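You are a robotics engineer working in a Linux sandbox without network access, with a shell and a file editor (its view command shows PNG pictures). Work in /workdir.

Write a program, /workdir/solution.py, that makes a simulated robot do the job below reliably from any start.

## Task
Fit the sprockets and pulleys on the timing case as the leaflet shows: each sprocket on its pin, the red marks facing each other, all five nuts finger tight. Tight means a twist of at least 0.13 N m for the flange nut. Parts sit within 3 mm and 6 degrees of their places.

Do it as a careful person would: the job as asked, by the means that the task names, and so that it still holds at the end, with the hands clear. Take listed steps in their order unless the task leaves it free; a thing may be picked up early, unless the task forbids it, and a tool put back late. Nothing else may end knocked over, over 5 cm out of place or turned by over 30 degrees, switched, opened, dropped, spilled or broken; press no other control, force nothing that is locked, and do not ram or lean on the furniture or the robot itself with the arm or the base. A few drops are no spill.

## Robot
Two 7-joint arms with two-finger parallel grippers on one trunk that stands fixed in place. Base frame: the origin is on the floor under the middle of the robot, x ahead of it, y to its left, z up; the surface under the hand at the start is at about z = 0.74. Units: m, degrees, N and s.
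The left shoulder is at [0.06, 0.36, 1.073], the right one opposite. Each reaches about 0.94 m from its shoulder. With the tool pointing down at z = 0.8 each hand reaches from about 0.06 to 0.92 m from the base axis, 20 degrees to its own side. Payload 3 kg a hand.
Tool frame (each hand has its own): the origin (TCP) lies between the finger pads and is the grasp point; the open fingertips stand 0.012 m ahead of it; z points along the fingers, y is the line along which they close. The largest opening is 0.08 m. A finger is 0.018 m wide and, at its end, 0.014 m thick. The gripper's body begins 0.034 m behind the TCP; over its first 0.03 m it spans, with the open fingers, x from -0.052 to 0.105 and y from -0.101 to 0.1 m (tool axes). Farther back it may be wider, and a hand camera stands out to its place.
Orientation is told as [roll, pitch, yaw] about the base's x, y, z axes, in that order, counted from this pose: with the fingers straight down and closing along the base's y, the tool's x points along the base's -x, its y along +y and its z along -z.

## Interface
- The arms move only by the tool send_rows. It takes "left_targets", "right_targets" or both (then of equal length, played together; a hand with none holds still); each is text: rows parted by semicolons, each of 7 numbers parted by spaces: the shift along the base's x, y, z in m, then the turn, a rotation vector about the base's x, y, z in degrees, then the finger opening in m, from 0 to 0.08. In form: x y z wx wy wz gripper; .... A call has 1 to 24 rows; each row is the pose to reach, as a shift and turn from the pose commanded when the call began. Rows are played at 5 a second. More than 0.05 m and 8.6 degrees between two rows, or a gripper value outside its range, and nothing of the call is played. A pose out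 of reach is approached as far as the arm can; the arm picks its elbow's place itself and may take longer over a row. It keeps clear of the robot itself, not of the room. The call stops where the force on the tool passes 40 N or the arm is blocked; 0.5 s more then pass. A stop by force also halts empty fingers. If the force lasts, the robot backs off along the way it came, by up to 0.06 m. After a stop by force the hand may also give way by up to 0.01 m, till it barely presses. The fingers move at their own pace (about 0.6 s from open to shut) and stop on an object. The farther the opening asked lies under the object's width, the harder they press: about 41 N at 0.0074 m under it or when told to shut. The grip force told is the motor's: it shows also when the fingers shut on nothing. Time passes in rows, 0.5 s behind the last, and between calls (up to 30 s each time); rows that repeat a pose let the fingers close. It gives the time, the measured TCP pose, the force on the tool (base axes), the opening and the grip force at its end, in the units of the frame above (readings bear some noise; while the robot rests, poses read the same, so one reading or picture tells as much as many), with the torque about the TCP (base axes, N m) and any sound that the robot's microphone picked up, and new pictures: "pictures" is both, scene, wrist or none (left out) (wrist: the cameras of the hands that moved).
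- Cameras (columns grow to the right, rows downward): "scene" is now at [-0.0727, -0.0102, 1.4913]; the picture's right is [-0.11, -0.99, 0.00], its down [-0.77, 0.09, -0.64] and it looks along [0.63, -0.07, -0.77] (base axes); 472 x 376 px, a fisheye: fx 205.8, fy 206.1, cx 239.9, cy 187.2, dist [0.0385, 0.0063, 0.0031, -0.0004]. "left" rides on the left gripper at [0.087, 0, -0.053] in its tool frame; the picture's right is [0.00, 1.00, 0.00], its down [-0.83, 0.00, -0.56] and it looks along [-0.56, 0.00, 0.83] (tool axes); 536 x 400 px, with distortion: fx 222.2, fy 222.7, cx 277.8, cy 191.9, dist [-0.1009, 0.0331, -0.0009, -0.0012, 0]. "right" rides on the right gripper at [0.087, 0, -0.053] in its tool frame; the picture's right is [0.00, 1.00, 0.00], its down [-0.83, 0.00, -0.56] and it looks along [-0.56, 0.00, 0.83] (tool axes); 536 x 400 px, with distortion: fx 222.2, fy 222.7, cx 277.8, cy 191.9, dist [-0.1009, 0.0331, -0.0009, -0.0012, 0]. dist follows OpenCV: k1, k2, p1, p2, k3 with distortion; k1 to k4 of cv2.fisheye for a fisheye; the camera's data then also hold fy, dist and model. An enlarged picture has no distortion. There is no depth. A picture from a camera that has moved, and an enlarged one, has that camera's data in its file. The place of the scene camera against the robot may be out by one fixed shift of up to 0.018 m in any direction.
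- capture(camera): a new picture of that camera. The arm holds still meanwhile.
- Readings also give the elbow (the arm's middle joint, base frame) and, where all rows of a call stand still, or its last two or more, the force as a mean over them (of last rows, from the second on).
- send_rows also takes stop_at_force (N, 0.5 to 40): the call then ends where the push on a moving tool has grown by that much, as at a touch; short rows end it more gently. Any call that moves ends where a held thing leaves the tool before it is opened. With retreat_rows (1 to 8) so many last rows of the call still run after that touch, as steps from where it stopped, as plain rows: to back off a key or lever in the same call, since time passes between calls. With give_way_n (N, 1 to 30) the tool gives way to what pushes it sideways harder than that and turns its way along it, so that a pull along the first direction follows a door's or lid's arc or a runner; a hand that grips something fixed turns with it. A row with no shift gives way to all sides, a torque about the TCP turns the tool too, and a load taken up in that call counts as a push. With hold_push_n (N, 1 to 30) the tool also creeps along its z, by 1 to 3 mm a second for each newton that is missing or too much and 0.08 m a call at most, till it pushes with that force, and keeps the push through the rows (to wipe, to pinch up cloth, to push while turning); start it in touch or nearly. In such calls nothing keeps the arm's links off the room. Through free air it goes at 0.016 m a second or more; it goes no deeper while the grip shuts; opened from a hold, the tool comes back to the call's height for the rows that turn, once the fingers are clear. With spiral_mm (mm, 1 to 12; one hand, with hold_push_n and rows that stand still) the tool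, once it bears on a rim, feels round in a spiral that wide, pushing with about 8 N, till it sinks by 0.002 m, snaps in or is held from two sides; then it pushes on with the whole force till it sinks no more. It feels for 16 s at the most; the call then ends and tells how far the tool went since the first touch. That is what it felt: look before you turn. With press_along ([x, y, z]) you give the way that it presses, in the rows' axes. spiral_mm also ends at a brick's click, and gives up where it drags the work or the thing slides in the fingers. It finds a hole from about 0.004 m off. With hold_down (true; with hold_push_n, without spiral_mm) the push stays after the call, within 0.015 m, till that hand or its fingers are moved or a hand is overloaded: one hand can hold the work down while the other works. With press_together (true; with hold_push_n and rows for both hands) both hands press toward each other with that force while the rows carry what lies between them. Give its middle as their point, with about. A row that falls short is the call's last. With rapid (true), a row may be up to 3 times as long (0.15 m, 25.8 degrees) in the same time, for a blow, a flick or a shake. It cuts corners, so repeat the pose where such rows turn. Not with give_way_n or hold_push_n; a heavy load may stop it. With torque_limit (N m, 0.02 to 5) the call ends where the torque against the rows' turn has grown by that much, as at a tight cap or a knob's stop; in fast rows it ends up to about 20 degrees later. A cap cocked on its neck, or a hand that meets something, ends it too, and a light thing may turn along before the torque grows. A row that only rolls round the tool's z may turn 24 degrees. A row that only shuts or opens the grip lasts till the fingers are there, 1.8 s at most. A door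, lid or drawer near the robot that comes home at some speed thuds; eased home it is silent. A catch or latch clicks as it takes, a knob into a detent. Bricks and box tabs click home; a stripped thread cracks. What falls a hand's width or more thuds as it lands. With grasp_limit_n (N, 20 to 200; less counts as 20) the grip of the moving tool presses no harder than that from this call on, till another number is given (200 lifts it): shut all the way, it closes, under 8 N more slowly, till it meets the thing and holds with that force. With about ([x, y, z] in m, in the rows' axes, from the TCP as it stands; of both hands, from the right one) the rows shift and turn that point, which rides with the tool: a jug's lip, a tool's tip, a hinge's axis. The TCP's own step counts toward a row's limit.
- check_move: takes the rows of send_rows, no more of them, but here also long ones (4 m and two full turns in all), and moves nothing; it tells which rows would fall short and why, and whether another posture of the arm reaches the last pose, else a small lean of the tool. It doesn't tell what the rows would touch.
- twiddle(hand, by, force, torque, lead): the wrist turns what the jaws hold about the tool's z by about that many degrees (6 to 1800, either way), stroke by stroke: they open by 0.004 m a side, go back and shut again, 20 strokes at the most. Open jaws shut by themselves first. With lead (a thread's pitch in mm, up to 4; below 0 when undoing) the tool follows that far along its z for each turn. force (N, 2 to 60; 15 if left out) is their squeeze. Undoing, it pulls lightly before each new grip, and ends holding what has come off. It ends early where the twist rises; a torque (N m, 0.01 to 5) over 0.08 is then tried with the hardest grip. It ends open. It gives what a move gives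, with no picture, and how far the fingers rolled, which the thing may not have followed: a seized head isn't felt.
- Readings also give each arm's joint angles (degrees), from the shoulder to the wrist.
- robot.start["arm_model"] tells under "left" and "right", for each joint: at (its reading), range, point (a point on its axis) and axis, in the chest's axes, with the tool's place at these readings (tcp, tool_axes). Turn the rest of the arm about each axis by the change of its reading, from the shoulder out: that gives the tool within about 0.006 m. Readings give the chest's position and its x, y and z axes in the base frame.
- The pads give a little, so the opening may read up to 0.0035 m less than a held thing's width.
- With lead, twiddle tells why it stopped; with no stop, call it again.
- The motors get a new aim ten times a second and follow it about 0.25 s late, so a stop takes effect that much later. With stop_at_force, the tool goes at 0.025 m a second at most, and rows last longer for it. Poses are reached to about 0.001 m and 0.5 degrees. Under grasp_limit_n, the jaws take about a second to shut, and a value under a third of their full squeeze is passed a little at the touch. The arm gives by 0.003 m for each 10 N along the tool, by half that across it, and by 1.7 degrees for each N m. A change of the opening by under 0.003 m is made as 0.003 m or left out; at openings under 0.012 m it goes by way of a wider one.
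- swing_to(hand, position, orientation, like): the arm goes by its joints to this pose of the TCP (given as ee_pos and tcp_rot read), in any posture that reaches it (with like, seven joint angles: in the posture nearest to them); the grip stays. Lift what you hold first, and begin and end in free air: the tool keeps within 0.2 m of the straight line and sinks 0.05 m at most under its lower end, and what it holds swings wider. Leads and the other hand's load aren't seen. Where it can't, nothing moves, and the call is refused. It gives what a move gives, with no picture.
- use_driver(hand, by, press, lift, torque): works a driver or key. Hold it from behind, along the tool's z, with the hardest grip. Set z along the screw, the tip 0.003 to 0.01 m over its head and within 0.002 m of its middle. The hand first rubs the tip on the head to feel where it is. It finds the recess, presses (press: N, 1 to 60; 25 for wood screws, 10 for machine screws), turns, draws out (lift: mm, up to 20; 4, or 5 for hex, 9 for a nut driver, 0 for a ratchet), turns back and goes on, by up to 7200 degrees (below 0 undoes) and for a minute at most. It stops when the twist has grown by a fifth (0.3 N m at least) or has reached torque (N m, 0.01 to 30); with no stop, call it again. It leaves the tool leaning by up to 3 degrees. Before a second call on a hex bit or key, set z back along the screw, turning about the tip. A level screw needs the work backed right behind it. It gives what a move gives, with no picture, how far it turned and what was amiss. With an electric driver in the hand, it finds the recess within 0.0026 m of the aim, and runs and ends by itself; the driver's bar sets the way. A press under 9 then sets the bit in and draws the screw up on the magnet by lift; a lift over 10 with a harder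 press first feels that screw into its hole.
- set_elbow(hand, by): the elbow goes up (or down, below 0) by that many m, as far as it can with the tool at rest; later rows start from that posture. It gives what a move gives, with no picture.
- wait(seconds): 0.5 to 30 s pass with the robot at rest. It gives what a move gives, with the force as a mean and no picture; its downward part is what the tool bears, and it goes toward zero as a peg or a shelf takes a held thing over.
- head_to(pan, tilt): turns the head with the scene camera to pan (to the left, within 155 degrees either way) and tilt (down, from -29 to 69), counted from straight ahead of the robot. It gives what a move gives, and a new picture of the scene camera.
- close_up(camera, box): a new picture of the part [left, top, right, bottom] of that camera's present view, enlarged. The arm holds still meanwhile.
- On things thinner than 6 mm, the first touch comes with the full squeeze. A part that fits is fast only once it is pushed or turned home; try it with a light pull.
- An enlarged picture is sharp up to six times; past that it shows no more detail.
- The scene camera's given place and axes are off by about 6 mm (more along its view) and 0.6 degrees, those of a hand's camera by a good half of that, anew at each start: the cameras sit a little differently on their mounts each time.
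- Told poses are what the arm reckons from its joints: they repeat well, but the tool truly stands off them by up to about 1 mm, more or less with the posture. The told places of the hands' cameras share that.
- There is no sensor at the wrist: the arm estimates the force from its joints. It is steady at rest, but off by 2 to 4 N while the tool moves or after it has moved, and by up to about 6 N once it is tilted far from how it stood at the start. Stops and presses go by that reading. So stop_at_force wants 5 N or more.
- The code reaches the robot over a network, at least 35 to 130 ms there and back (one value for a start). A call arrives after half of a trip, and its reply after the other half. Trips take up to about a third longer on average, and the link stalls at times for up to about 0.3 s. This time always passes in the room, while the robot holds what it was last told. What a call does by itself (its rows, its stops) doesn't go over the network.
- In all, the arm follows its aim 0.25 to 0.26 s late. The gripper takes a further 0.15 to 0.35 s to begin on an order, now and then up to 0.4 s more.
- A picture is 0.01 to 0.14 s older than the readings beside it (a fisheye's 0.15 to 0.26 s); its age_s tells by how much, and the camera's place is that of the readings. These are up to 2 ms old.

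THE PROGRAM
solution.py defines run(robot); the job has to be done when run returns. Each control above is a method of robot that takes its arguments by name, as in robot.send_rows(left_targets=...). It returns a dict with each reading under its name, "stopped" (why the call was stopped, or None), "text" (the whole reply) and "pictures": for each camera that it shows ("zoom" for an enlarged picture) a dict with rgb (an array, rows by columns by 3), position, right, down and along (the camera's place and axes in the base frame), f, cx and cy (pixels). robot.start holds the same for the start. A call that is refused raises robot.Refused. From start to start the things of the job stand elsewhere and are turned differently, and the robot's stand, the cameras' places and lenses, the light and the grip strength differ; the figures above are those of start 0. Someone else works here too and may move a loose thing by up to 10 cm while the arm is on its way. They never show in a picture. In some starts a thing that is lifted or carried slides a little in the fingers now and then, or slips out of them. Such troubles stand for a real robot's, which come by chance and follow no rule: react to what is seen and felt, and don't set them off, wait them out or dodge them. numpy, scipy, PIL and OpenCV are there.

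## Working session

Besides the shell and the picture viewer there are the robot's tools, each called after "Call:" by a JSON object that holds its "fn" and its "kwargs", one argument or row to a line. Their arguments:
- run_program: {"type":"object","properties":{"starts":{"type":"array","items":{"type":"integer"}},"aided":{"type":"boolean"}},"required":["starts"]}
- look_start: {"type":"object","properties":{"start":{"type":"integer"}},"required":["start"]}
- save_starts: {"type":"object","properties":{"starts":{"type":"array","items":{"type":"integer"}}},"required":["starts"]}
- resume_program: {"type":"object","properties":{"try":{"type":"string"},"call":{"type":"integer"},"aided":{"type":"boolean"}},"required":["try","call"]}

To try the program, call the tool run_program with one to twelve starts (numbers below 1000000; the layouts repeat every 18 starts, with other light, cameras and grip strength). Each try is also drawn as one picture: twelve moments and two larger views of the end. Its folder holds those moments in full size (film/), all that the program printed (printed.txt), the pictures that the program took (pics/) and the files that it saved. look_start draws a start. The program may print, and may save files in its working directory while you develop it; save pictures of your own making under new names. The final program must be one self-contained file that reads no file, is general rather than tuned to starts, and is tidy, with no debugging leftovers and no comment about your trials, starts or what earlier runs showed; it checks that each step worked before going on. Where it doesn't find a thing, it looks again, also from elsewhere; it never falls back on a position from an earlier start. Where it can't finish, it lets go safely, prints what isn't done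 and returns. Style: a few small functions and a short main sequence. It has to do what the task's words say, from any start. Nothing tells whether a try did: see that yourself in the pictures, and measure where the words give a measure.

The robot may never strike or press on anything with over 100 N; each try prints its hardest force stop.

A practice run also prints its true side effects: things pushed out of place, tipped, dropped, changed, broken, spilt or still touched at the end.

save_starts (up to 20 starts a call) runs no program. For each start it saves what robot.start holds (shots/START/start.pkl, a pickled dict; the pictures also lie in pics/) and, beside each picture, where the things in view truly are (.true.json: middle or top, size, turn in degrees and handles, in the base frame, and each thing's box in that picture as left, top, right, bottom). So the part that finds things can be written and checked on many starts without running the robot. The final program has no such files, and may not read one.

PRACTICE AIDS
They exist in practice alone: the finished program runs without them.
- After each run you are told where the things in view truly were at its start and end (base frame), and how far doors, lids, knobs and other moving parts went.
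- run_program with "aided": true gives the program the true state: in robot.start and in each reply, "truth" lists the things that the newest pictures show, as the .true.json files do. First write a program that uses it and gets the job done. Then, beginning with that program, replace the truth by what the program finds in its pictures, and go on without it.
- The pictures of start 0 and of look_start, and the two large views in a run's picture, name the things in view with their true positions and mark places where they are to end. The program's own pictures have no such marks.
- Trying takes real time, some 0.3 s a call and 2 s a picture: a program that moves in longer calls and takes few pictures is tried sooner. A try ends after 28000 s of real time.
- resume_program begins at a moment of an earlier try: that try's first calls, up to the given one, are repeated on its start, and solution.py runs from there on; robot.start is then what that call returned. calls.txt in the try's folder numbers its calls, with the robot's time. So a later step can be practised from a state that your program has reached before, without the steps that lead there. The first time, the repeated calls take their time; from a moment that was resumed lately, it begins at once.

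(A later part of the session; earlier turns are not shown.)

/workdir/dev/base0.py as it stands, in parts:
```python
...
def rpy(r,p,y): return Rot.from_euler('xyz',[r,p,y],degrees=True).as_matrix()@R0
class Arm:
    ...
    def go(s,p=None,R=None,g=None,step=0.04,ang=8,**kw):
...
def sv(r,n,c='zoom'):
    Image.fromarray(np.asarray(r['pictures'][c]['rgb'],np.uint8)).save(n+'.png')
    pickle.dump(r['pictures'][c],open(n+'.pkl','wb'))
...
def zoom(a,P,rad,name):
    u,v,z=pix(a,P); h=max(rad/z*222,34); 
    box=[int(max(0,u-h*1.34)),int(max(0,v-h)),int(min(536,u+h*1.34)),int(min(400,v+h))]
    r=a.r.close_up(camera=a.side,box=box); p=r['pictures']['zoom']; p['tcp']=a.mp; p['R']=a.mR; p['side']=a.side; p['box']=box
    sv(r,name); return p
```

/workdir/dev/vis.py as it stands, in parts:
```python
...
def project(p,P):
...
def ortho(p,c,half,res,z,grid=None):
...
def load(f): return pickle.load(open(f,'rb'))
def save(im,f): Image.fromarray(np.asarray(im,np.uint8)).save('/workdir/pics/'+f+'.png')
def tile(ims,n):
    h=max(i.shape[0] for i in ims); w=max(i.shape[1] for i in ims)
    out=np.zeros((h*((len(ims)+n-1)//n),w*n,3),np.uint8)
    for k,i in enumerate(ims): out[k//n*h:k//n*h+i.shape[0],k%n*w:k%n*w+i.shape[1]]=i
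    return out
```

```bash
cd /workdir/dev; cat > metro.py <<'E'
from vis import *
from scipy.optimize import least_squares
from scipy.spatial.transform import Rotation as Rot
from scipy.ndimage import map_coordinates
np.set_printoptions(precision=3,suppress=True,linewidth=200)
# shape: list of (sign,x,y,[(r,z)...]) in mm, z ascending
def inside(shape,P):
    m=np.zeros(P.shape[:-1],bool)
    for s,x,y,prof in shape:
        r,z=np.array(prof,float).T; z=z+np.arange(len(z))*1e-6
        k=(np.hypot(P[...,0]-x,P[...,1]-y)<np.interp(P[...,2],z,r)-0.1*s)&(P[...,2]>z[0]+0.05*s)&(P[...,2]<z[-1]-0.05*s)
        m=m|k if s>0 else m&~k
    return m
def samples(shape,eye,ns=None):
    P=[];T=[];N=[];i=0
    for s,x,y,prof in shape:
        for j,(r,z) in enumerate(prof):
            n=ns[i] if ns else max(24,int(r*4)); i+=1; N.append(n)
            a=np.arange(n)*2*np.pi/n
            P.append(np.c_[x+r*np.cos(a),y+r*np.sin(a),np.full(n,z)]);T.append(np.c_[-np.sin(a),np.cos(a),0*a])
            if s>0 and j:
                r0,z0=prof[j-1]
                n=ns[i] if ns else (int((z-z0)/1.5) if abs(r-r0)<0.01 else 0); i+=1; N.append(n)
                b=np.arctan2(eye[1]-y,eye[0]-x); c=np.arccos(min(1,r/np.hypot(eye[1]-y,eye[0]-x)))
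                for a in (b+c,b-c):
                    zz=z0+(z-z0)*(np.arange(n)+.5)/max(n,1)
                    P.append(np.c_[x+r*np.cos(a)+0*zz,y+r*np.sin(a)+0*zz,zz]);T.append(np.tile([0,0,1.],(n,1)))
    return np.vstack(P),np.vstack(T),N
def visible(shape,P,eye):
    d=eye-P; d/=np.linalg.norm(d,axis=1)[:,None]
    t=np.r_[0,np.geomspace(0.4,80,50)]
    return ~inside(shape,P[:,None]+d[:,None]*t[None,:,None]).any(1)
CAMP=np.array([0.0866,0,-0.054]); CAMR=np.array([[0,1,0],[-0.8268,0,-0.5625],[-0.5625,0,0.8268]])
def corrected(p,m,mode='cam'):
    A=np.array([p['right'],p['down'],p['along']]); pos=p['position']
    if mode=='tcp': A=CAMR@p['R'].T; pos=p['tcp']+p['R']@CAMP
    if mode=='mix': pos=p['tcp']+A.T@CAMR@CAMP
    q=dict(p); q['position']=pos+A.T@m[:3]*1e-3; A=Rot.from_rotvec(m[3:6],degrees=True).as_matrix()@A
    q['right'],q['down'],q['along']=A
    if len(m)>6: q['f']=p['f']*(1+m[6]*0.01)
    return q
def grads(p,s=1.0):
    im=cv2.GaussianBlur(np.sqrt(np.asarray(p['rgb'],'f4')+4)*16,(0,0),s)
    return cv2.Sobel(im,-1,1,0)/8,cv2.Sobel(im,-1,0,1)/8
def match(G,uv,n,w):
    t=np.arange(-w,w+.01,0.25); Q=(uv[:,None]+n[:,None]*t[None,:,None]).astype('f4')
    gx,gy=[cv2.remap(g,Q[...,0],Q[...,1],cv2.INTER_CUBIC) for g in G]
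    s=np.linalg.norm(gx*n[:,0,None,None]+gy*n[:,1,None,None],axis=-1)-np.linalg.norm(gx*n[:,1,None,None]-gy*n[:,0,None,None],axis=-1)
    pk=np.zeros_like(s); pk[:,1:-1]=np.where((s[:,1:-1]>=s[:,2:])&(s[:,1:-1]>=s[:,:-2]),s[:,1:-1],0); pk=np.maximum(pk,0)
    k=(np.sqrt(pk)*np.exp(-(t/w)**2)).argmax(1); g=pk[np.arange(len(k)),k]
    return uv+n*t[k][:,None],np.where(g>3,np.sqrt(g/(g+8)),0)
def bundle(views,build,x0,free,ws=(10,6,4,2.5,2,1.5),draw='t1',mode='cam',prior=None):
    # build(x,name)->(shape,origin mm,mount)
    x=dict(x0); G={n:grads(p) for n,p in views.items()}
    for w in ws:
        data=[]
        for n,p in views.items():
            sh,o,m=build(x,n); q=corrected(p,m,mode); eye=q['position']*1e3-o
            P,T,N=samples(sh,eye); v=visible(sh,P,eye); P=P[v];T=T[v]
            uv=project(q,(P+o)/1e3); t=project(q,(P+o+T*.1)/1e3)-uv; t/=np.linalg.norm(t,axis=1)[:,None]; nn=np.c_[-t[:,1],t[:,0]]
            tg,wt=match(G[n],uv,nn,w); data.append((n,N,v,nn,tg,wt))
        def res(z):
            y=dict(x); y.update(zip(free,z)); out=[]
            for n,N,v,nn,tg,wt in data:
                sh,o,m=build(y,n); q=corrected(views[n],m,mode)
                P=samples(sh,q['position']*1e3-o,N)[0][v]
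                out.append(((project(q,(P+o)/1e3)-tg)*nn).sum(1)*wt)
            out.append(np.array([(y[k]-x0[k])*(prior or {}).get(k,0.05) for k in free]))
            return np.concatenate(out)
        s=least_squares(res,[x[k] for k in free],loss='cauchy',f_scale=w/4,max_nfev=12); x.update(zip(free,s.x))
    print('rms',np.sqrt(np.mean(s.fun**2)),'cost',s.cost,{k:round(float(x[k]),2) for k in free})
    ims=[]
    for n,p in views.items():
        sh,o,m=build(x,n); q=corrected(p,m,mode); eye=q['position']*1e3-o
        P,T,N=samples(sh,eye); uv=project(q,(P[visible(sh,P,eye)]+o)/1e3)
        im=cv2.resize(np.asarray(p['rgb'],np.uint8),None,fx=2,fy=2,interpolation=cv2.INTER_CUBIC)
        for u,v in uv: cv2.circle(im,(int(u*2+1),int(v*2+1)),1,(255,0,255),-1)
        lo=np.maximum(uv.min(0)*2-20,0).astype(int); hi=(uv.max(0)*2+20).astype(int)
        ims.append(im[lo[1]:hi[1],lo[0]:hi[0]][::-1,::-1])
    if draw: save(tile(ims[:6],3),draw)
    return x
E
cat > m1.py <<'E'
from metro import *
D='../runs/007_start0/'
views={n:load(D+n+'.pkl') for n in 'B_-90 B_30 B_side A_0 B_-30 B_90 A_-60 A_60'.split()}
def build(x,n):
    k=n[0]; d=np.array([x['Ax']-x['Bx'],x['Ay']-x['By']]); d=d/np.linalg.norm(d)*x['pr']*(1 if k=='B' else -1)
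    R,H,c=x['R'],x['H'],x['c']
    sh=[(1,0,0,[(R,-H),(R,-c),(R-c,0)]),(1,0,0,[(x['rs'],0),(x['rs'],x['hs']),(x['rn'],x['hn'])]),(1,0,0,[(x['rt'],x['hn']),(x['rt'],x['ht']-x['ct']),(x['rtt'],x['ht'])]),(-1,*d,[(x['rh'],-20),(x['rh'],-x['ch']),(x['rh']+x['ch'],0)])]
    return sh,np.array([x[k+'x'],x[k+'y'],x['z']]),np.array([x['m%d'%i] for i in range(7)])
x=dict(Ax=766,Ay=12,Bx=652.3,By=12.2,z=771.5,pr=16.5,R=24,H=11,c=.6,rs=7,hs=25,rn=4.6,hn=28,rt=5,ht=45,ct=1,rtt=4,rh=4.2,ch=.6,m0=0,m1=0,m2=0,m3=0,m4=0,m5=0,m6=0)
x['m0']=1
x=bundle(views,build,x,'Ax Ay Bx By z m0 m1 m2 m3 m4 m5 R ht hs'.split(),ws=(14,14,10,10,6,6,4))
for mode in ('tcp','mix','cam'):
    y=bundle(views,build,x,[k for k in x if k!='m6'],ws=(5,4,3,2,2,1.5),mode=mode)
y=bundle(views,build,y,[k for k in x],ws=(3,2,2,1.5),mode=mode)
E
time python3 m1.py
```

```text
rms 1.0280872429162178 cost 807.575251807204 {'Ax': 767.56, 'Ay': 13.27, 'Bx': 653.27, 'By': 13.11, 'z': 769.65, 'm0': 1.5, 'm1': 1.47, 'm2': -4.35, 'm3': -0.9, 'm4': -0.09, 'm5': 0.23, 'R': 24.37, 'ht': 46.85, 'hs': 27.88}
rms 0.3891520250985743 cost 117.05799201660567 {'Ax': 767.03, 'Ay': 12.41, 'Bx': 653.03, 'By': 12.5, 'z': 768.65, 'pr': 16.15, 'R': 24.14, 'H': 11.49, 'c': 0.62, 'rs': 7.02, 'hs': 27.03, 'rn': 4.91, 'hn': 30.02, 'rt': 4.98, 'ht': 45.5, 'ct': 1.8, 'rtt': 3.99, 'rh': 4.16, 'ch': 0.59, 'm0': 1.37, 'm1': -1.58, 'm2': -1.97, 'm3': -0.13, 'm4': -0.13, 'm5': 0.23}
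rms 0.3767497531392079 cost 111.66916729941107 {'Ax': 767.08, 'Ay': 12.39, 'Bx': 653.04, 'By': 12.48, 'z': 769.24, 'pr': 16.21, 'R': 24.24, 'H': 11.54, 'c': 0.62, 'rs': 7.05, 'hs': 27.15, 'rn': 4.92, 'hn': 30.17, 'rt': 5.01, 'ht': 45.7, 'ct': 1.81, 'rtt': 4.01, 'rh': 4.18, 'ch': 0.59, 'm0': 1.45, 'm1': -1.07, 'm2': -3.13, 'm3': -0.16, 'm4': -0.1, 'm5': 0.2}
rms 0.4204324658257218 cost 136.92309143636163 {'Ax': 767.56, 'Ay': 13.24, 'Bx': 653.34, 'By': 13.17, 'z': 769.78, 'pr': 16.21, 'R': 24.12, 'H': 11.0, 'c': 0.02, 'rs': 7.01, 'hs': 28.46, 'rn': 4.84, 'hn': 27.33, 'rt': 4.97, 'ht': 47.16, 'ct': 1.79, 'rtt': 3.96, 'rh': 4.24, 'ch': -0.01, 'm0': 1.52, 'm1': 1.3, 'm2': -3.66, 'm3': -0.75, 'm4': -0.08, 'm5': 0.21}
rms 0.42349798325085825 cost 137.55538492161776 {'Ax': 767.52, 'Ay': 13.22, 'Bx': 653.33, 'By': 13.17, 'z': 770.03, 'pr': 16.26, 'R': 24.21, 'H': 10.99, 'c': 0.01, 'rs': 7.04, 'hs': 28.43, 'rn': 4.85, 'hn': 27.4, 'rt': 5.01, 'ht': 47.29, 'ct': 1.81, 'rtt': 4.0, 'rh': 4.26, 'ch': -0.01, 'm0': 1.53, 'm1': 1.13, 'm2': -8.57, 'm3': -0.62, 'm4': -0.08, 'm5': 0.23, 'm6': 2.35}
real	0m34.653s
user	0m54.086s
sys	0m0.251s
```

View /workdir/pics/t1.png

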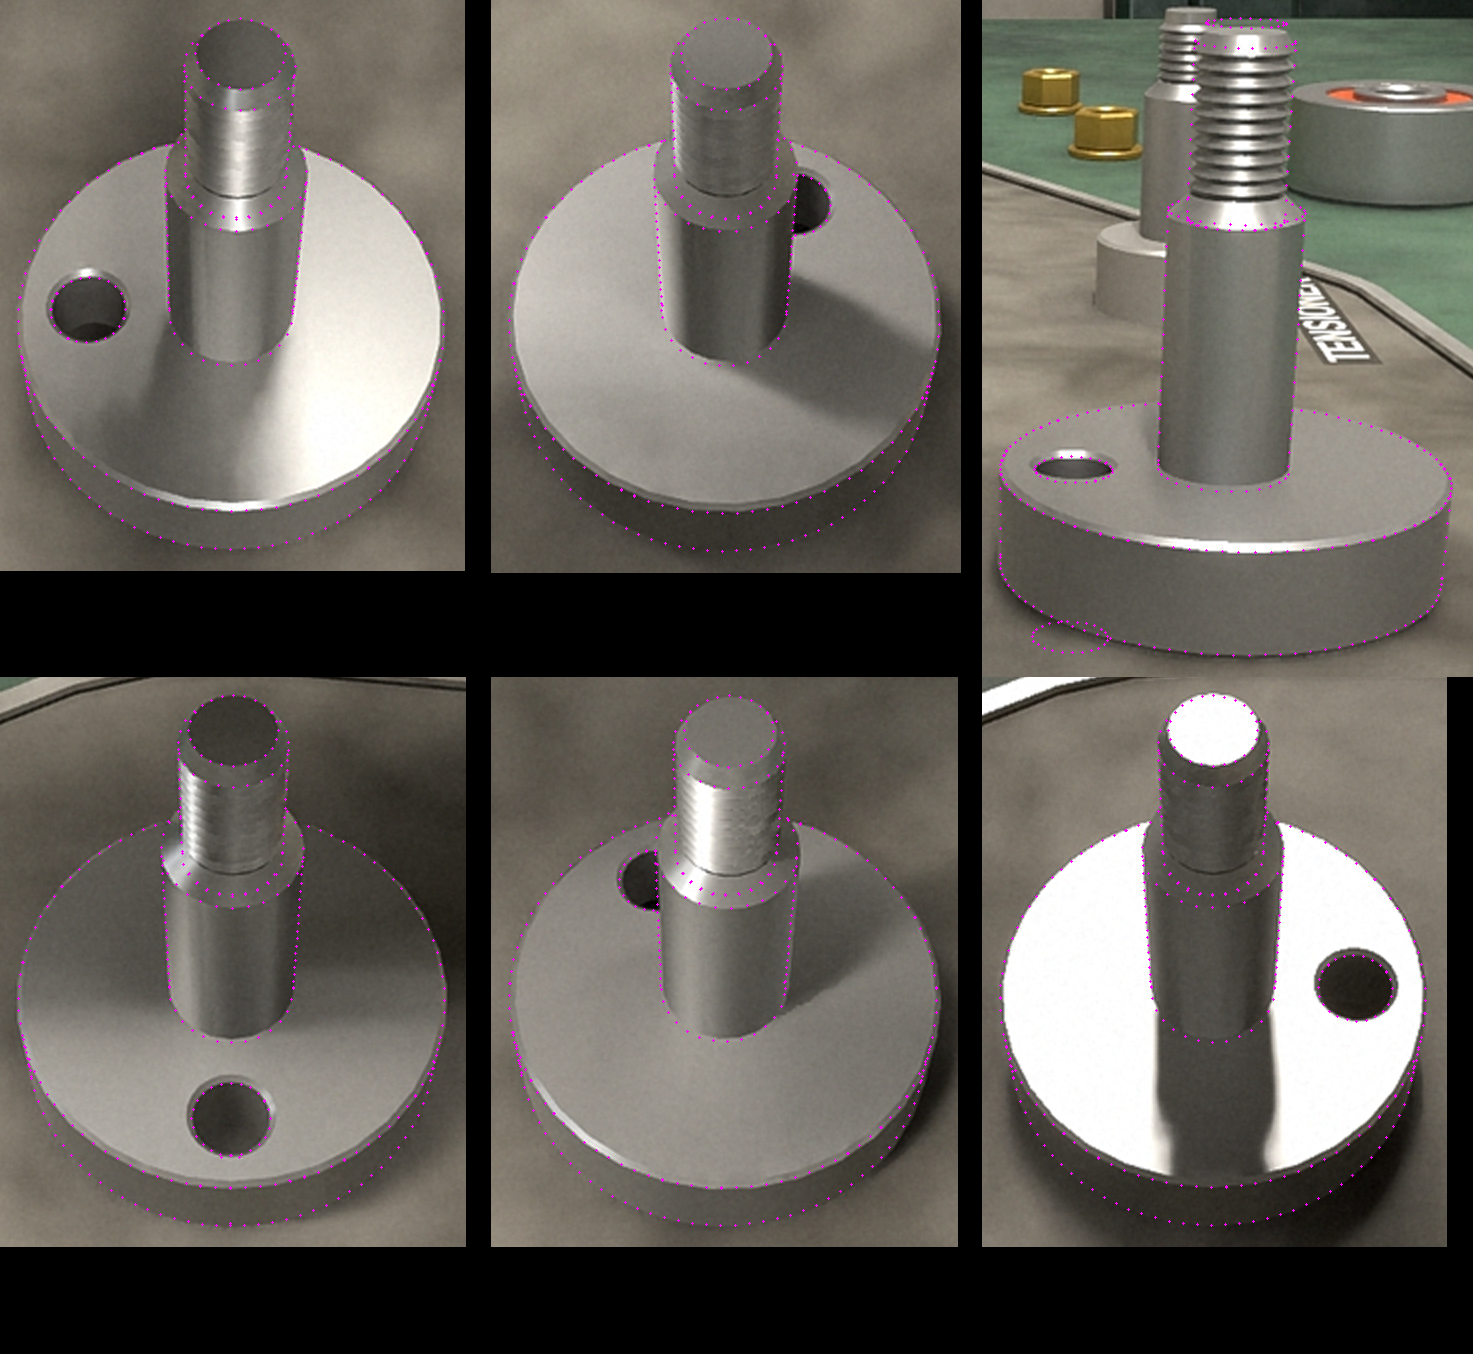

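```bash
cd /workdir/dev; cat > m2.py <<'E'
from metro import *
import os
D='../runs/007_start0/'
views={n:load(D+n+'.pkl') for n in 'T_0 T_side I_0 C_-60 C_side C_60 T_-60 T_60 I_-60 I_60 C_0'.split()}
def build(x,n):
    k=n[0]; s='c' if k=='C' else 'p'
    R,H,c=x['R'+s],x['H'],0.6; hs,ht=x['hs'+s],x['ht'+s]
    sh=[(1,0,0,[(R,-H),(R,-c),(R-c,0)]),(1,0,0,[(7,0),(7,hs),(4.9,hs+3)]),(1,0,0,[(5,hs+3),(5,ht-1.8),(4,ht)])]
    if k=='C': sh.append((1,x['px'],x['py'],[(x['rp'],0),(x['rp'],x['hp']-x['cp']),(x['rpt'],x['hp'])]))
    return sh,np.array([x[k+'x'],x[k+'y'],x['z']]),np.array([x['m%d'%i] for i in range(7)])
x=dict(Tx=643,Ty=-103,Ix=777,Iy=-118,Cx=710,Cy=-211,z=770,Rc=22,Rp=14,H=11.5,hsc=23,htc=41,hsp=23,htp=36,px=0,py=-15,rp=3,hp=8,cp=1,rpt=2,m0=-3,m1=0,m2=0,m3=0,m4=0,m5=0,m6=0)
x=bundle(views,build,x,'Tx Ty Ix Iy Cx Cy z m0 m1 m2 m3 m4 m5'.split(),ws=(20,14,14,10,10,6),mode='mix')
x=bundle(views,build,x,[k for k in x if k!='m6'],ws=(8,6,5,4,3,2,2,1.5),mode='mix')
E
OMP_NUM_THREADS=1 python3 m2.py
```

```text
rms 1.3171887039640253 cost 1437.821695391672 {'Tx': 643.81, 'Ty': -104.41, 'Ix': 775.87, 'Iy': -117.43, 'Cx': 709.82, 'Cy': -212.58, 'z': 768.73, 'm0': -5.19, 'm1': -1.69, 'm2': -2.08, 'm3': 0.21, 'm4': -0.36, 'm5': -0.14}
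rms 0.35437860554144784 cost 111.11115368384503 {'Tx': 643.75, 'Ty': -104.41, 'Ix': 775.81, 'Iy': -117.43, 'Cx': 709.78, 'Cy': -212.56, 'z': 768.53, 'Rc': 21.96, 'Rp': 14.03, 'H': 12.08, 'hsc': 22.79, 'htc': 40.08, 'hsp': 22.78, 'htp': 36.0, 'px': -0.01, 'py': -15.49, 'rp': 2.88, 'hp': 6.95, 'cp': 0.02, 'rpt': 2.92, 'm0': -5.26, 'm1': -1.92, 'm2': -1.61, 'm3': 0.2, 'm4': -0.39, 'm5': -0.1}
```

View /workdir/pics/t1.png

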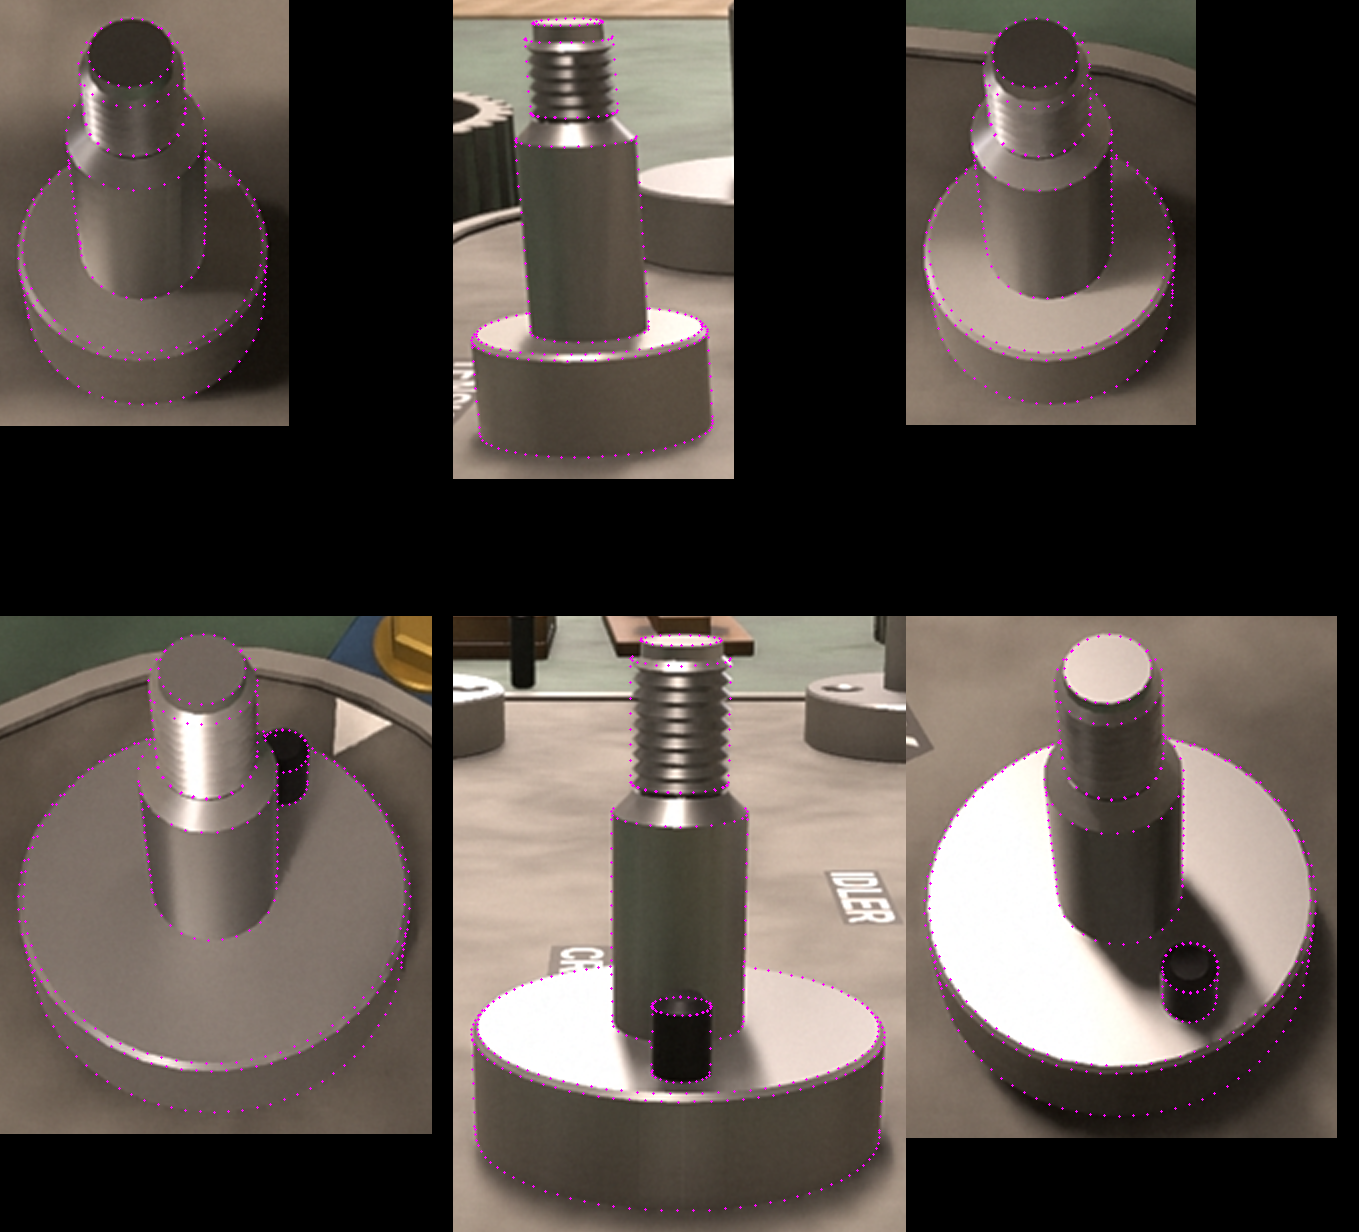

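```bash
cd /workdir/dev; cat > m3.py <<'E'
from metro import *
D='../runs/007_start0/'
ML=np.array([1.45,-1.07,-2.2,-0.16,-0.1,0.2]); MR=np.array([-5.26,-1.92,-1.2,0.2,-0.39,-0.1])
def V(s): return {n:load(D+n+'.pkl') for n in s.split()}
def tri(obs,m):
    f=lambda P: np.concatenate([project(corrected(load(D+n+'.pkl'),m,'mix'),P)-[535-u,395-v] for n,u,v in obs])
    s=least_squares(f,[0.65,0,0.78]); print(s.x*1e3,s.fun)
tri([('cam_30',275,166),('cam_-60',273,164)],ML)
tri([('cam_30',300,206),('cam_-60',316,146)],ML)
tri([('cam_30',361,317),('cam_-60',397,119)],ML)
tri([('cam_30',314,252),('cam_-60',345,157)],ML)
tri([('cam_30',260,288),('cam_-60',370,204)],ML)
tri([('wash_30',180,141),('wash_-60',220,276)],ML)
tri([('wash_30',377,228),('wash_-60',318,106)],ML)
tri([('wash_30',70,203),('wash_-60',91,341)],ML)
ims=[]
def pin(x,n): return [(1,0,0,[(x['r']-x['c'],0),(x['r'],x['c']),(x['r'],x['h']-x['c']),(x['r']-x['c2'],x['h'])])],np.array([x['x'],x['y'],x['z']]),ML
x=dict(x=671,y=192,z=740,r=4,c=1,c2=1,h=24); x=bundle(V('pin_30 pin_-60'),pin,x,['x','y','z'],ws=(14,10,6)); bundle(V('pin_30 pin_-60'),pin,x,list(x),ws=(5,4,3,2),mode='mix',draw='a1')
def cam(x,n):
    a=np.radians(x['a']); u=lambda r,b=0:(r*np.cos(a+b),r*np.sin(a+b))
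    sh=[(1,0,0,[(49,0),(49,x['hr']-3)]),(1,0,0,[(46,0),(46.1,x['hr'])]),(-1,0,0,[(x['ri'],x['hw']),(x['ri'],x['hr'])]),(1,0,0,[(x['R'],x['hw']),(x['R'],x['H']-x['c']),(x['R']-x['c'],x['H'])]),(-1,0,0,[(x['rb'],0),(x['rb'],x['H']-x['cb']),(x['rb']+x['cb'],x['H'])]),(-1,*u(x['pr']),[(x['rh'],0),(x['rh'],x['H']-x['cb']),(x['rh']+x['cb'],x['H'])])]
    sh+=[(-1,*u(x['lr'],np.radians(36+72*i)),[(x['ll'],-1),(x['ll'],x['hw'])]) for i in range(5)]
    return sh,np.array([x['x'],x['y'],740]),ML
x=dict(x=530,y=130,a=-122,hr=20,ri=45,hw=13,R=22,H=30,c=.6,rb=7.2,cb=.6,pr=16,rh=4.3,lr=33,ll=8.5)
bundle(V('cam_30 cam_-60'),cam,x,list(x),ws=(8,6,5,4,3,2,1.5),mode='mix',draw='a2')
def wash(x,n):
    return [(1,0,0,[(x['R']-x['c'],0),(x['R'],x['c']),(x['R'],x['h']-x['c']),(x['R']-x['c'],x['h'])]),(-1,0,0,[(x['r'],0),(x['r'],x['h']-x['cb']),(x['r']+x['cb'],x['h'])])],np.array([x['x'],x['y'],x['z']]),ML
x=dict(x=718,y=338,z=754,R=18,c=.6,h=5,r=5.5,cb=.6)
x=bundle(V('wash_30 wash_-60'),wash,x,['x','y','z'],ws=(8,6,4),mode='mix');bundle(V('wash_30 wash_-60'),wash,x,list(x),ws=(4,3,2,1.5),mode='mix',draw='a3')
def guide(x,n): a=wash(x,n); return a[0],a[1],MR
x=dict(x=936,y=-398,z=754,R=28,c=.6,h=4,r=5.5,cb=.6)
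x=bundle(V('guide'),guide,x,['x','y'],ws=(8,6,4),mode='mix');bundle(V('guide'),guide,x,[k for k in x if k!='z'],ws=(4,3,2,1.5),mode='mix',draw='a4')
def idl(x,n):
    return [(1,0,0,[(x['R'],x['z0']),(x['R'],x['h']-x['c']),(x['R']-x['c'],x['h'])]),(-1,0,0,[(x['ro'],x['hs']),(x['ro'],x['h'])]),(1,0,0,[(x['ri'],x['hs']),(x['ri'],x['H']-.5),(x['ri']-.5,x['H'])]),(-1,0,0,[(x['r'],0),(x['r'],x['H']-x['cb']),(x['r']+x['cb'],x['H'])])],np.array([x['x'],x['y'],740]),MR
x=dict(x=565,y=-293,z0=1,R=28,h=25,c=.8,ro=19,hs=24,ri=12,H=26,r=7.2,cb=.8)
x=bundle(V('idl_30 idl_-60'),idl,x,['x','y'],ws=(8,6,4),mode='mix');bundle(V('idl_30 idl_-60'),idl,x,list(x),ws=(6,5,4,3,2,1.5),mode='mix',draw='a5')
def crank(x,n):
    a=np.radians(x['a'])
    return [(1,0,0,[(20,0),(20.1,x['H'])]),(-1,0,0,[(x['r'],0),(x['r'],x['H']-x['cb']),(x['r']+x['cb'],x['H'])]),(-1,x['pr']*np.cos(a),x['pr']*np.sin(a),[(x['rh'],0),(x['rh'],x['H']-x['cb']),(x['rh']+x['cb'],x['H'])])],np.array([x['x'],x['y'],740]),MR
x=dict(x=700,y=-605,a=-149,H=26,r=7.2,cb=.5,pr=15.5,rh=3.3)
x=bundle(V('crank_30 crank_-60'),crank,x,['x','y'],ws=(8,6,4),mode='mix');bundle(V('crank_30 crank_-60'),crank,x,list(x),ws=(6,5,4,3,2,1.5),mode='mix',draw='a6')
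def nut(x,n):
    return [(1,0,0,[(x['R'],0),(x['R'],x['hf']),(x['R2'],x['hf2'])]),(1,0,0,[(7.5,2),(7.6,x['H'])]),(-1,0,0,[(x['r'],x['d']),(x['r'],x['H']-x['cb']),(x['r']+x['cb'],x['H'])])],np.array([x['x'],x['y'],740]),MR
x=dict(x=649,y=-434,R=11,hf=1.5,R2=10.4,hf2=2.2,H=13,r=5.2,cb=.8,d=3)
x=bundle(V('nut_30 nut_-60'),nut,x,['x','y'],ws=(12,8,6,4),mode='mix');bundle(V('nut_30 nut_-60'),nut,x,list(x),ws=(6,5,4,3,2,1.5),mode='mix',draw='a7')
ims=[np.array(Image.open('../pics/a%d.png'%i)) for i in range(1,8)]
ims=[cv2.resize(i[:,:i.shape[1]*2//3],None,fx=min(1,800/(i.shape[1]*2/3),400/i.shape[0]),fy=min(1,800/(i.shape[1]*2/3),400/i.shape[0]),interpolation=cv2.INTER_AREA) for i in ims]
save(tile(ims,2),'t1')
E
OMP_NUM_THREADS=1 python3 m3.py
```

```text
[530.37  129.22  771.368] [ 0.3   -0.348  0.289  0.36 ]
[521.817 115.532 770.855] [ 0.294 -0.332  0.305  0.371]
[503.266  85.328 763.558] [-0.673  0.714 -0.825 -0.945]
[514.57 106.57 759.8 ] [ 1.884 -2.036  2.049  2.389]
[498.876 116.261 753.413] [ 0.209 -0.204  0.222  0.235]
[718.249 338.382 760.044] [ 1.104 -1.212  0.946  1.076]
[721.934 281.526 759.717] [ 0.188 -0.225  0.208  0.257]
[726.51  366.137 732.369] [-62.093  65.359 -47.763 -52.223]
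rms 1.088967687036144 cost 57.38789735907418 {'x': 671.65, 'y': 192.27, 'z': 742.02}
rms 0.400289172019777 cost 8.198494593594955 {'x': 671.17, 'y': 191.69, 'z': 740.85, 'r': 3.97, 'c': 1.64, 'c2': 1.01, 'h': 25.15}
rms 0.4494108784594492 cost 100.72028669525993 {'x': 530.61, 'y': 129.23, 'a': -121.94, 'hr': 22.27, 'ri': 45.48, 'hw': 13.78, 'R': 23.03, 'H': 30.91, 'c': 0.04, 'rb': 7.32, 'cb': -0.0, 'pr': 16.09, 'rh': 4.49, 'lr': 34.18, 'll': 8.51}
rms 0.9079336385985258 cost 108.60524374931065 {'x': 718.41, 'y': 338.03, 'z': 755.63}
rms 0.4321462082238241 cost 20.51702262788991 {'x': 718.43, 'y': 338.01, 'z': 755.65, 'R': 18.13, 'c': 0.5, 'h': 4.74, 'r': 5.54, 'cb': 0.78}
rms 0.8539874415099427 cost 49.18881305797958 {'x': 935.19, 'y': -398.27}
rms 0.23570429593916578 cost 5.6920869257738325 {'x': 935.02, 'y': -398.26, 'R': 27.96, 'c': 0.58, 'h': 4.18, 'r': 5.37, 'cb': 0.94}
rms 1.320186440924234 cost 470.7530684329373 {'x': 565.08, 'y': -293.58}
rms 0.33077706532162915 cost 33.397182522579484 {'x': 564.86, 'y': -293.57, 'z0': 2.32, 'R': 27.87, 'h': 25.15, 'c': -0.0, 'ro': 18.92, 'hs': 24.0, 'ri': 11.98, 'H': 26.72, 'r': 7.23, 'cb': 1.04}
rms 1.2841344072871406 cost 126.02824465521792 {'x': 699.38, 'y': -605.28}
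rms 0.2834930956224373 cost 8.444417703801017 {'x': 699.13, 'y': -604.98, 'a': -149.3, 'H': 26.45, 'r': 7.21, 'cb': -0.0, 'pr': 15.43, 'rh': 3.38}
rms 1.547004111581448 cost 132.75984817294693 {'x': 649.07, 'y': -433.68}
rms 0.3116044520623437 cost 7.486615222940705 {'x': 648.6, 'y': -433.83, 'R': 10.79, 'hf': 2.36, 'R2': 10.48, 'hf2': 3.43, 'H': 13.87, 'r': 5.26, 'cb': 0.73, 'd': 3.8}
```

View /workdir/pics/t1.png

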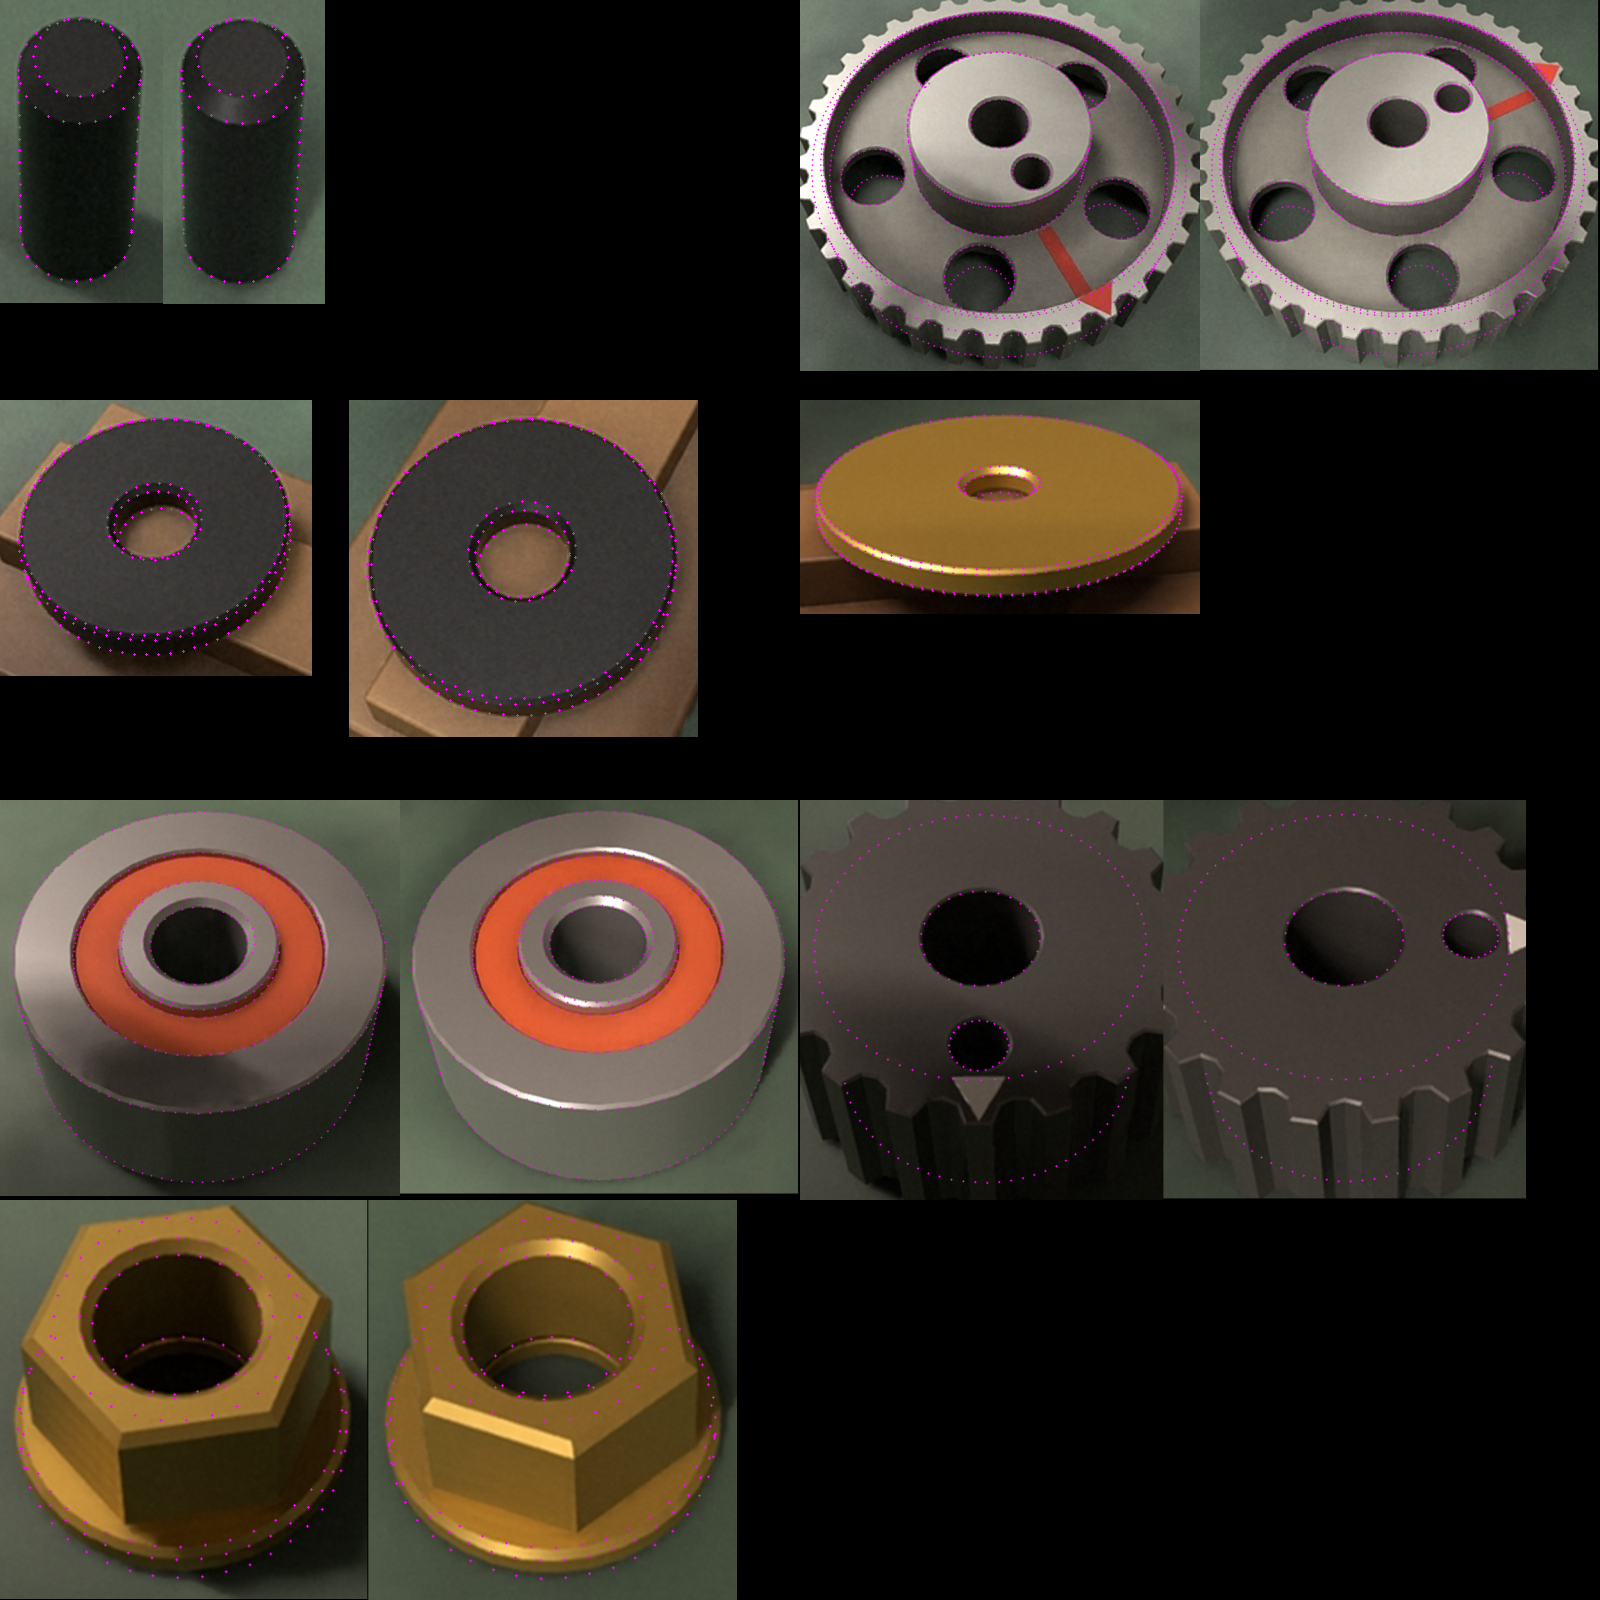

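```bash
cd /workdir; cat dev/base0.py > solution.py; cat >> solution.py <<'E'
def run(robot):
    L=Arm(robot,'left'); Rr=Arm(robot,'right')
    L.go([0.55,0.18,0.90],rpy(0,0,0))
    Rr.go([0.55,-0.2,1.0],rpy(0,0,90))
    Rr.go([0.55,-0.10,1.0],rpy(0,-50,90))
    print(Rr.last['text'])
    for y,g in ((0,0.08),(-90,0.08),(-90,0.02)):
        L.go(R=rpy(0,0,y),g=g); L.go(); L.go()
        p=zoom(Rr,[0.55,0.18,0.96],0.13,'hand_%d_%d'%(y,g*100)); print(L.mp,L.last['left_tcp_rot'])
        p=zoom(Rr,[0.55,0.18,0.92],0.03,'fing_%d_%d'%(y,g*100))
    r=robot.capture(camera='left'); sv(r,'own','left')
E
```

```text
(no output)
```

Call:
{"fn": "run_program", "kwargs": {
  "starts": [0]
}}

```text
start 0: the program ran to its end; ended at 17 s after 19 calls; force stops 0; side effects: none; picture: runs/008_start0/film.png
truly, at the start (base frame, m): drive pin middle [0.781, 0.14, 0.752], turned 49.0 degrees; cam sprocket middle [0.53, 0.13, 0.755], turned -122.0 degrees; sprocket washer middle [0.718, 0.338, 0.756], turned -86.0 degrees; drive pin middle [0.671, 0.192, 0.752], turned -4.0 degrees; cam sprocket middle [0.846, 0.302, 0.755], turned 172.0 degrees; sprocket washer middle [0.722, 0.283, 0.756], turned -86.0 degrees; crank sprocket middle [0.7, -0.605, 0.753], turned -149.0 degrees; belt guide middle [0.936, -0.398, 0.756], turned -80.0 degrees; idler pulley middle [0.565, -0.293, 0.753], turned 177.0 degrees; tensioner pulley middle [0.812, -0.184, 0.753], turned -157.0 degrees; flange nut middle [0.746, -0.351, 0.746], turned 149.0 degrees; flange nut middle [0.649, -0.434, 0.746], turned -80.0 degrees; flange nut middle [0.765, -0.528, 0.746], turned -156.0 degrees; flange nut middle [0.843, -0.382, 0.746], turned 30.0 degrees; flange nut middle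 [0.637, -0.347, 0.746], turned -135.0 degrees; pin rack middle [0.65, 0.295, 0.748], turned -90.0 degrees
truly, at the end (base frame, m): drive pin middle [0.781, 0.14, 0.752], turned 49.0 degrees; cam sprocket middle [0.53, 0.13, 0.755], turned -122.0 degrees; sprocket washer middle [0.718, 0.338, 0.756], turned -86.0 degrees; drive pin middle [0.671, 0.192, 0.752], turned -4.0 degrees; cam sprocket middle [0.846, 0.302, 0.755], turned 172.0 degrees; sprocket washer middle [0.722, 0.283, 0.756], turned -86.0 degrees; crank sprocket middle [0.7, -0.605, 0.753], turned -149.0 degrees; belt guide middle [0.936, -0.398, 0.756], turned -80.0 degrees; idler pulley middle [0.565, -0.293, 0.753], turned 177.0 degrees; tensioner pulley middle [0.812, -0.184, 0.753], turned -157.0 degrees; flange nut middle [0.649, -0.434, 0.746], turned -80.0 degrees; flange nut middle [0.843, -0.382, 0.746], turned 30.0 degrees; flange nut middle [0.637, -0.347, 0.746], turned -135.0 degrees; pin rack middle [0.65, 0.295, 0.748], turned -90.0 degrees; washer rest middle [0.72, 0.31, 0.747], turned -86.0 degrees
clock: 6.4
left_ee_pos: [0.5496, 0.1801, 0.9]
left_tcp_rot: [0.0, -0.1, 0.0]
left_force: [-0.2, -1.2, 1.9]
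left_torque: [0.16, 0.15, 0.2]
left_opening: 0.0799
left_grasp_force: 0.0
left_joint angles: [0.4, 11.4, 19.5, 133.0, -6.4, 36.3, 24.7]
left_elbow: [0.199, 0.3321, 1.3668]
right_ee_pos: [0.5497, -0.0992, 1.0005]
right_tcp_rot: [-0.4, -50.2, 90.2]
right_force: [0.4, 1.9, 3.4]
right_torque: [-0.41, -0.18, 0.02]
right_opening: 0.0799
right_grasp_force: 0.0
right_joint angles: [11.5, 4.1, 6.3, 131.1, 68.5, 51.2, -121.4]
right_elbow: [0.16, -0.3298, 1.382]
right joints allow a turn about the tool's z of: [240.0, -80.0]
chest position: [-0.0002, 0.0, 1.0731]
chest axes: [[1.0, 0.0, 0.0], [0.0, 1.0, 0.0], [0.0, 0.0, 1.0]]
head pan, tilt: [-6.4, 50.4]
[0.5496 0.1802 0.9   ] [0.0, 0.0, 0.0]
[0.5494 0.1797 0.9004] [0.0, 0.1, -89.7]
[0.5494 0.1798 0.9003] [0.0, 0.1, -90.1]
```

```bash
cd /workdir/dev; cat > m4.py <<'E'
from metro import *
D='../runs/008_start0/'
ML=np.array([1.45,-1.07,-2.2,-0.16,-0.1,0.2]); MR=np.array([-5.26,-1.92,-1.2,0.2,-0.39,-0.1])
ims=[]
def side(n,half,zc,res,grid):
    p=corrected(load(D+n+'.pkl'),MR,'mix')
    xs=np.arange(-half,half,res); zs=np.arange(zc+half,zc-half,-res); X,Z=np.meshgrid(xs,zs)
    uv=project(p,np.stack([0.5496+X,0.18+0*X,0.9+Z],-1)).astype('f4'); im=cv2.remap((np.sqrt(p['rgb']/255.)*255).astype('u1'),uv[...,0],uv[...,1],cv2.INTER_CUBIC)
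    for v in np.arange(-0.2,0.25,grid):
        c=int((v+half)/res); r=int((zc+half-v)/res)
        im[::6,c:c+1]=(255,255,0) if 0<=c<im.shape[1] else 0; 
        if 0<=r<im.shape[0]: im[r,::6]=(255,255,0)
        cv2.putText(im,'%d'%round(v*1e3),(c,12),0,0.35,(255,0,0)); cv2.putText(im,'%d'%round(v*1e3),(2,r),0,0.35,(255,0,0))
    return im
ims=[side('hand_0_8',0.13,0.08,0.0005,0.02),side('hand_-90_8',0.13,0.08,0.0005,0.02),side('fing_-90_2',0.0325,0.015,0.000125,0.005)]
D='../runs/007_start0/'
ims+=[ortho(corrected(load(D+'cam_30.pkl'),ML,'mix'),(0.5306,0.1292),0.055,0.00022,0.7623),ortho(corrected(load(D+'crank_-60.pkl'),MR,'mix'),(0.69913,-0.60498),0.03,0.00012,0.7665),ortho(corrected(load(D+'nut_30.pkl'),MR,'mix'),(0.6486,-0.43383),0.0125,0.00005,0.7539)]
save(tile(ims,3),'t1')
E
python3 m4.py
```

```text
(no output)
```

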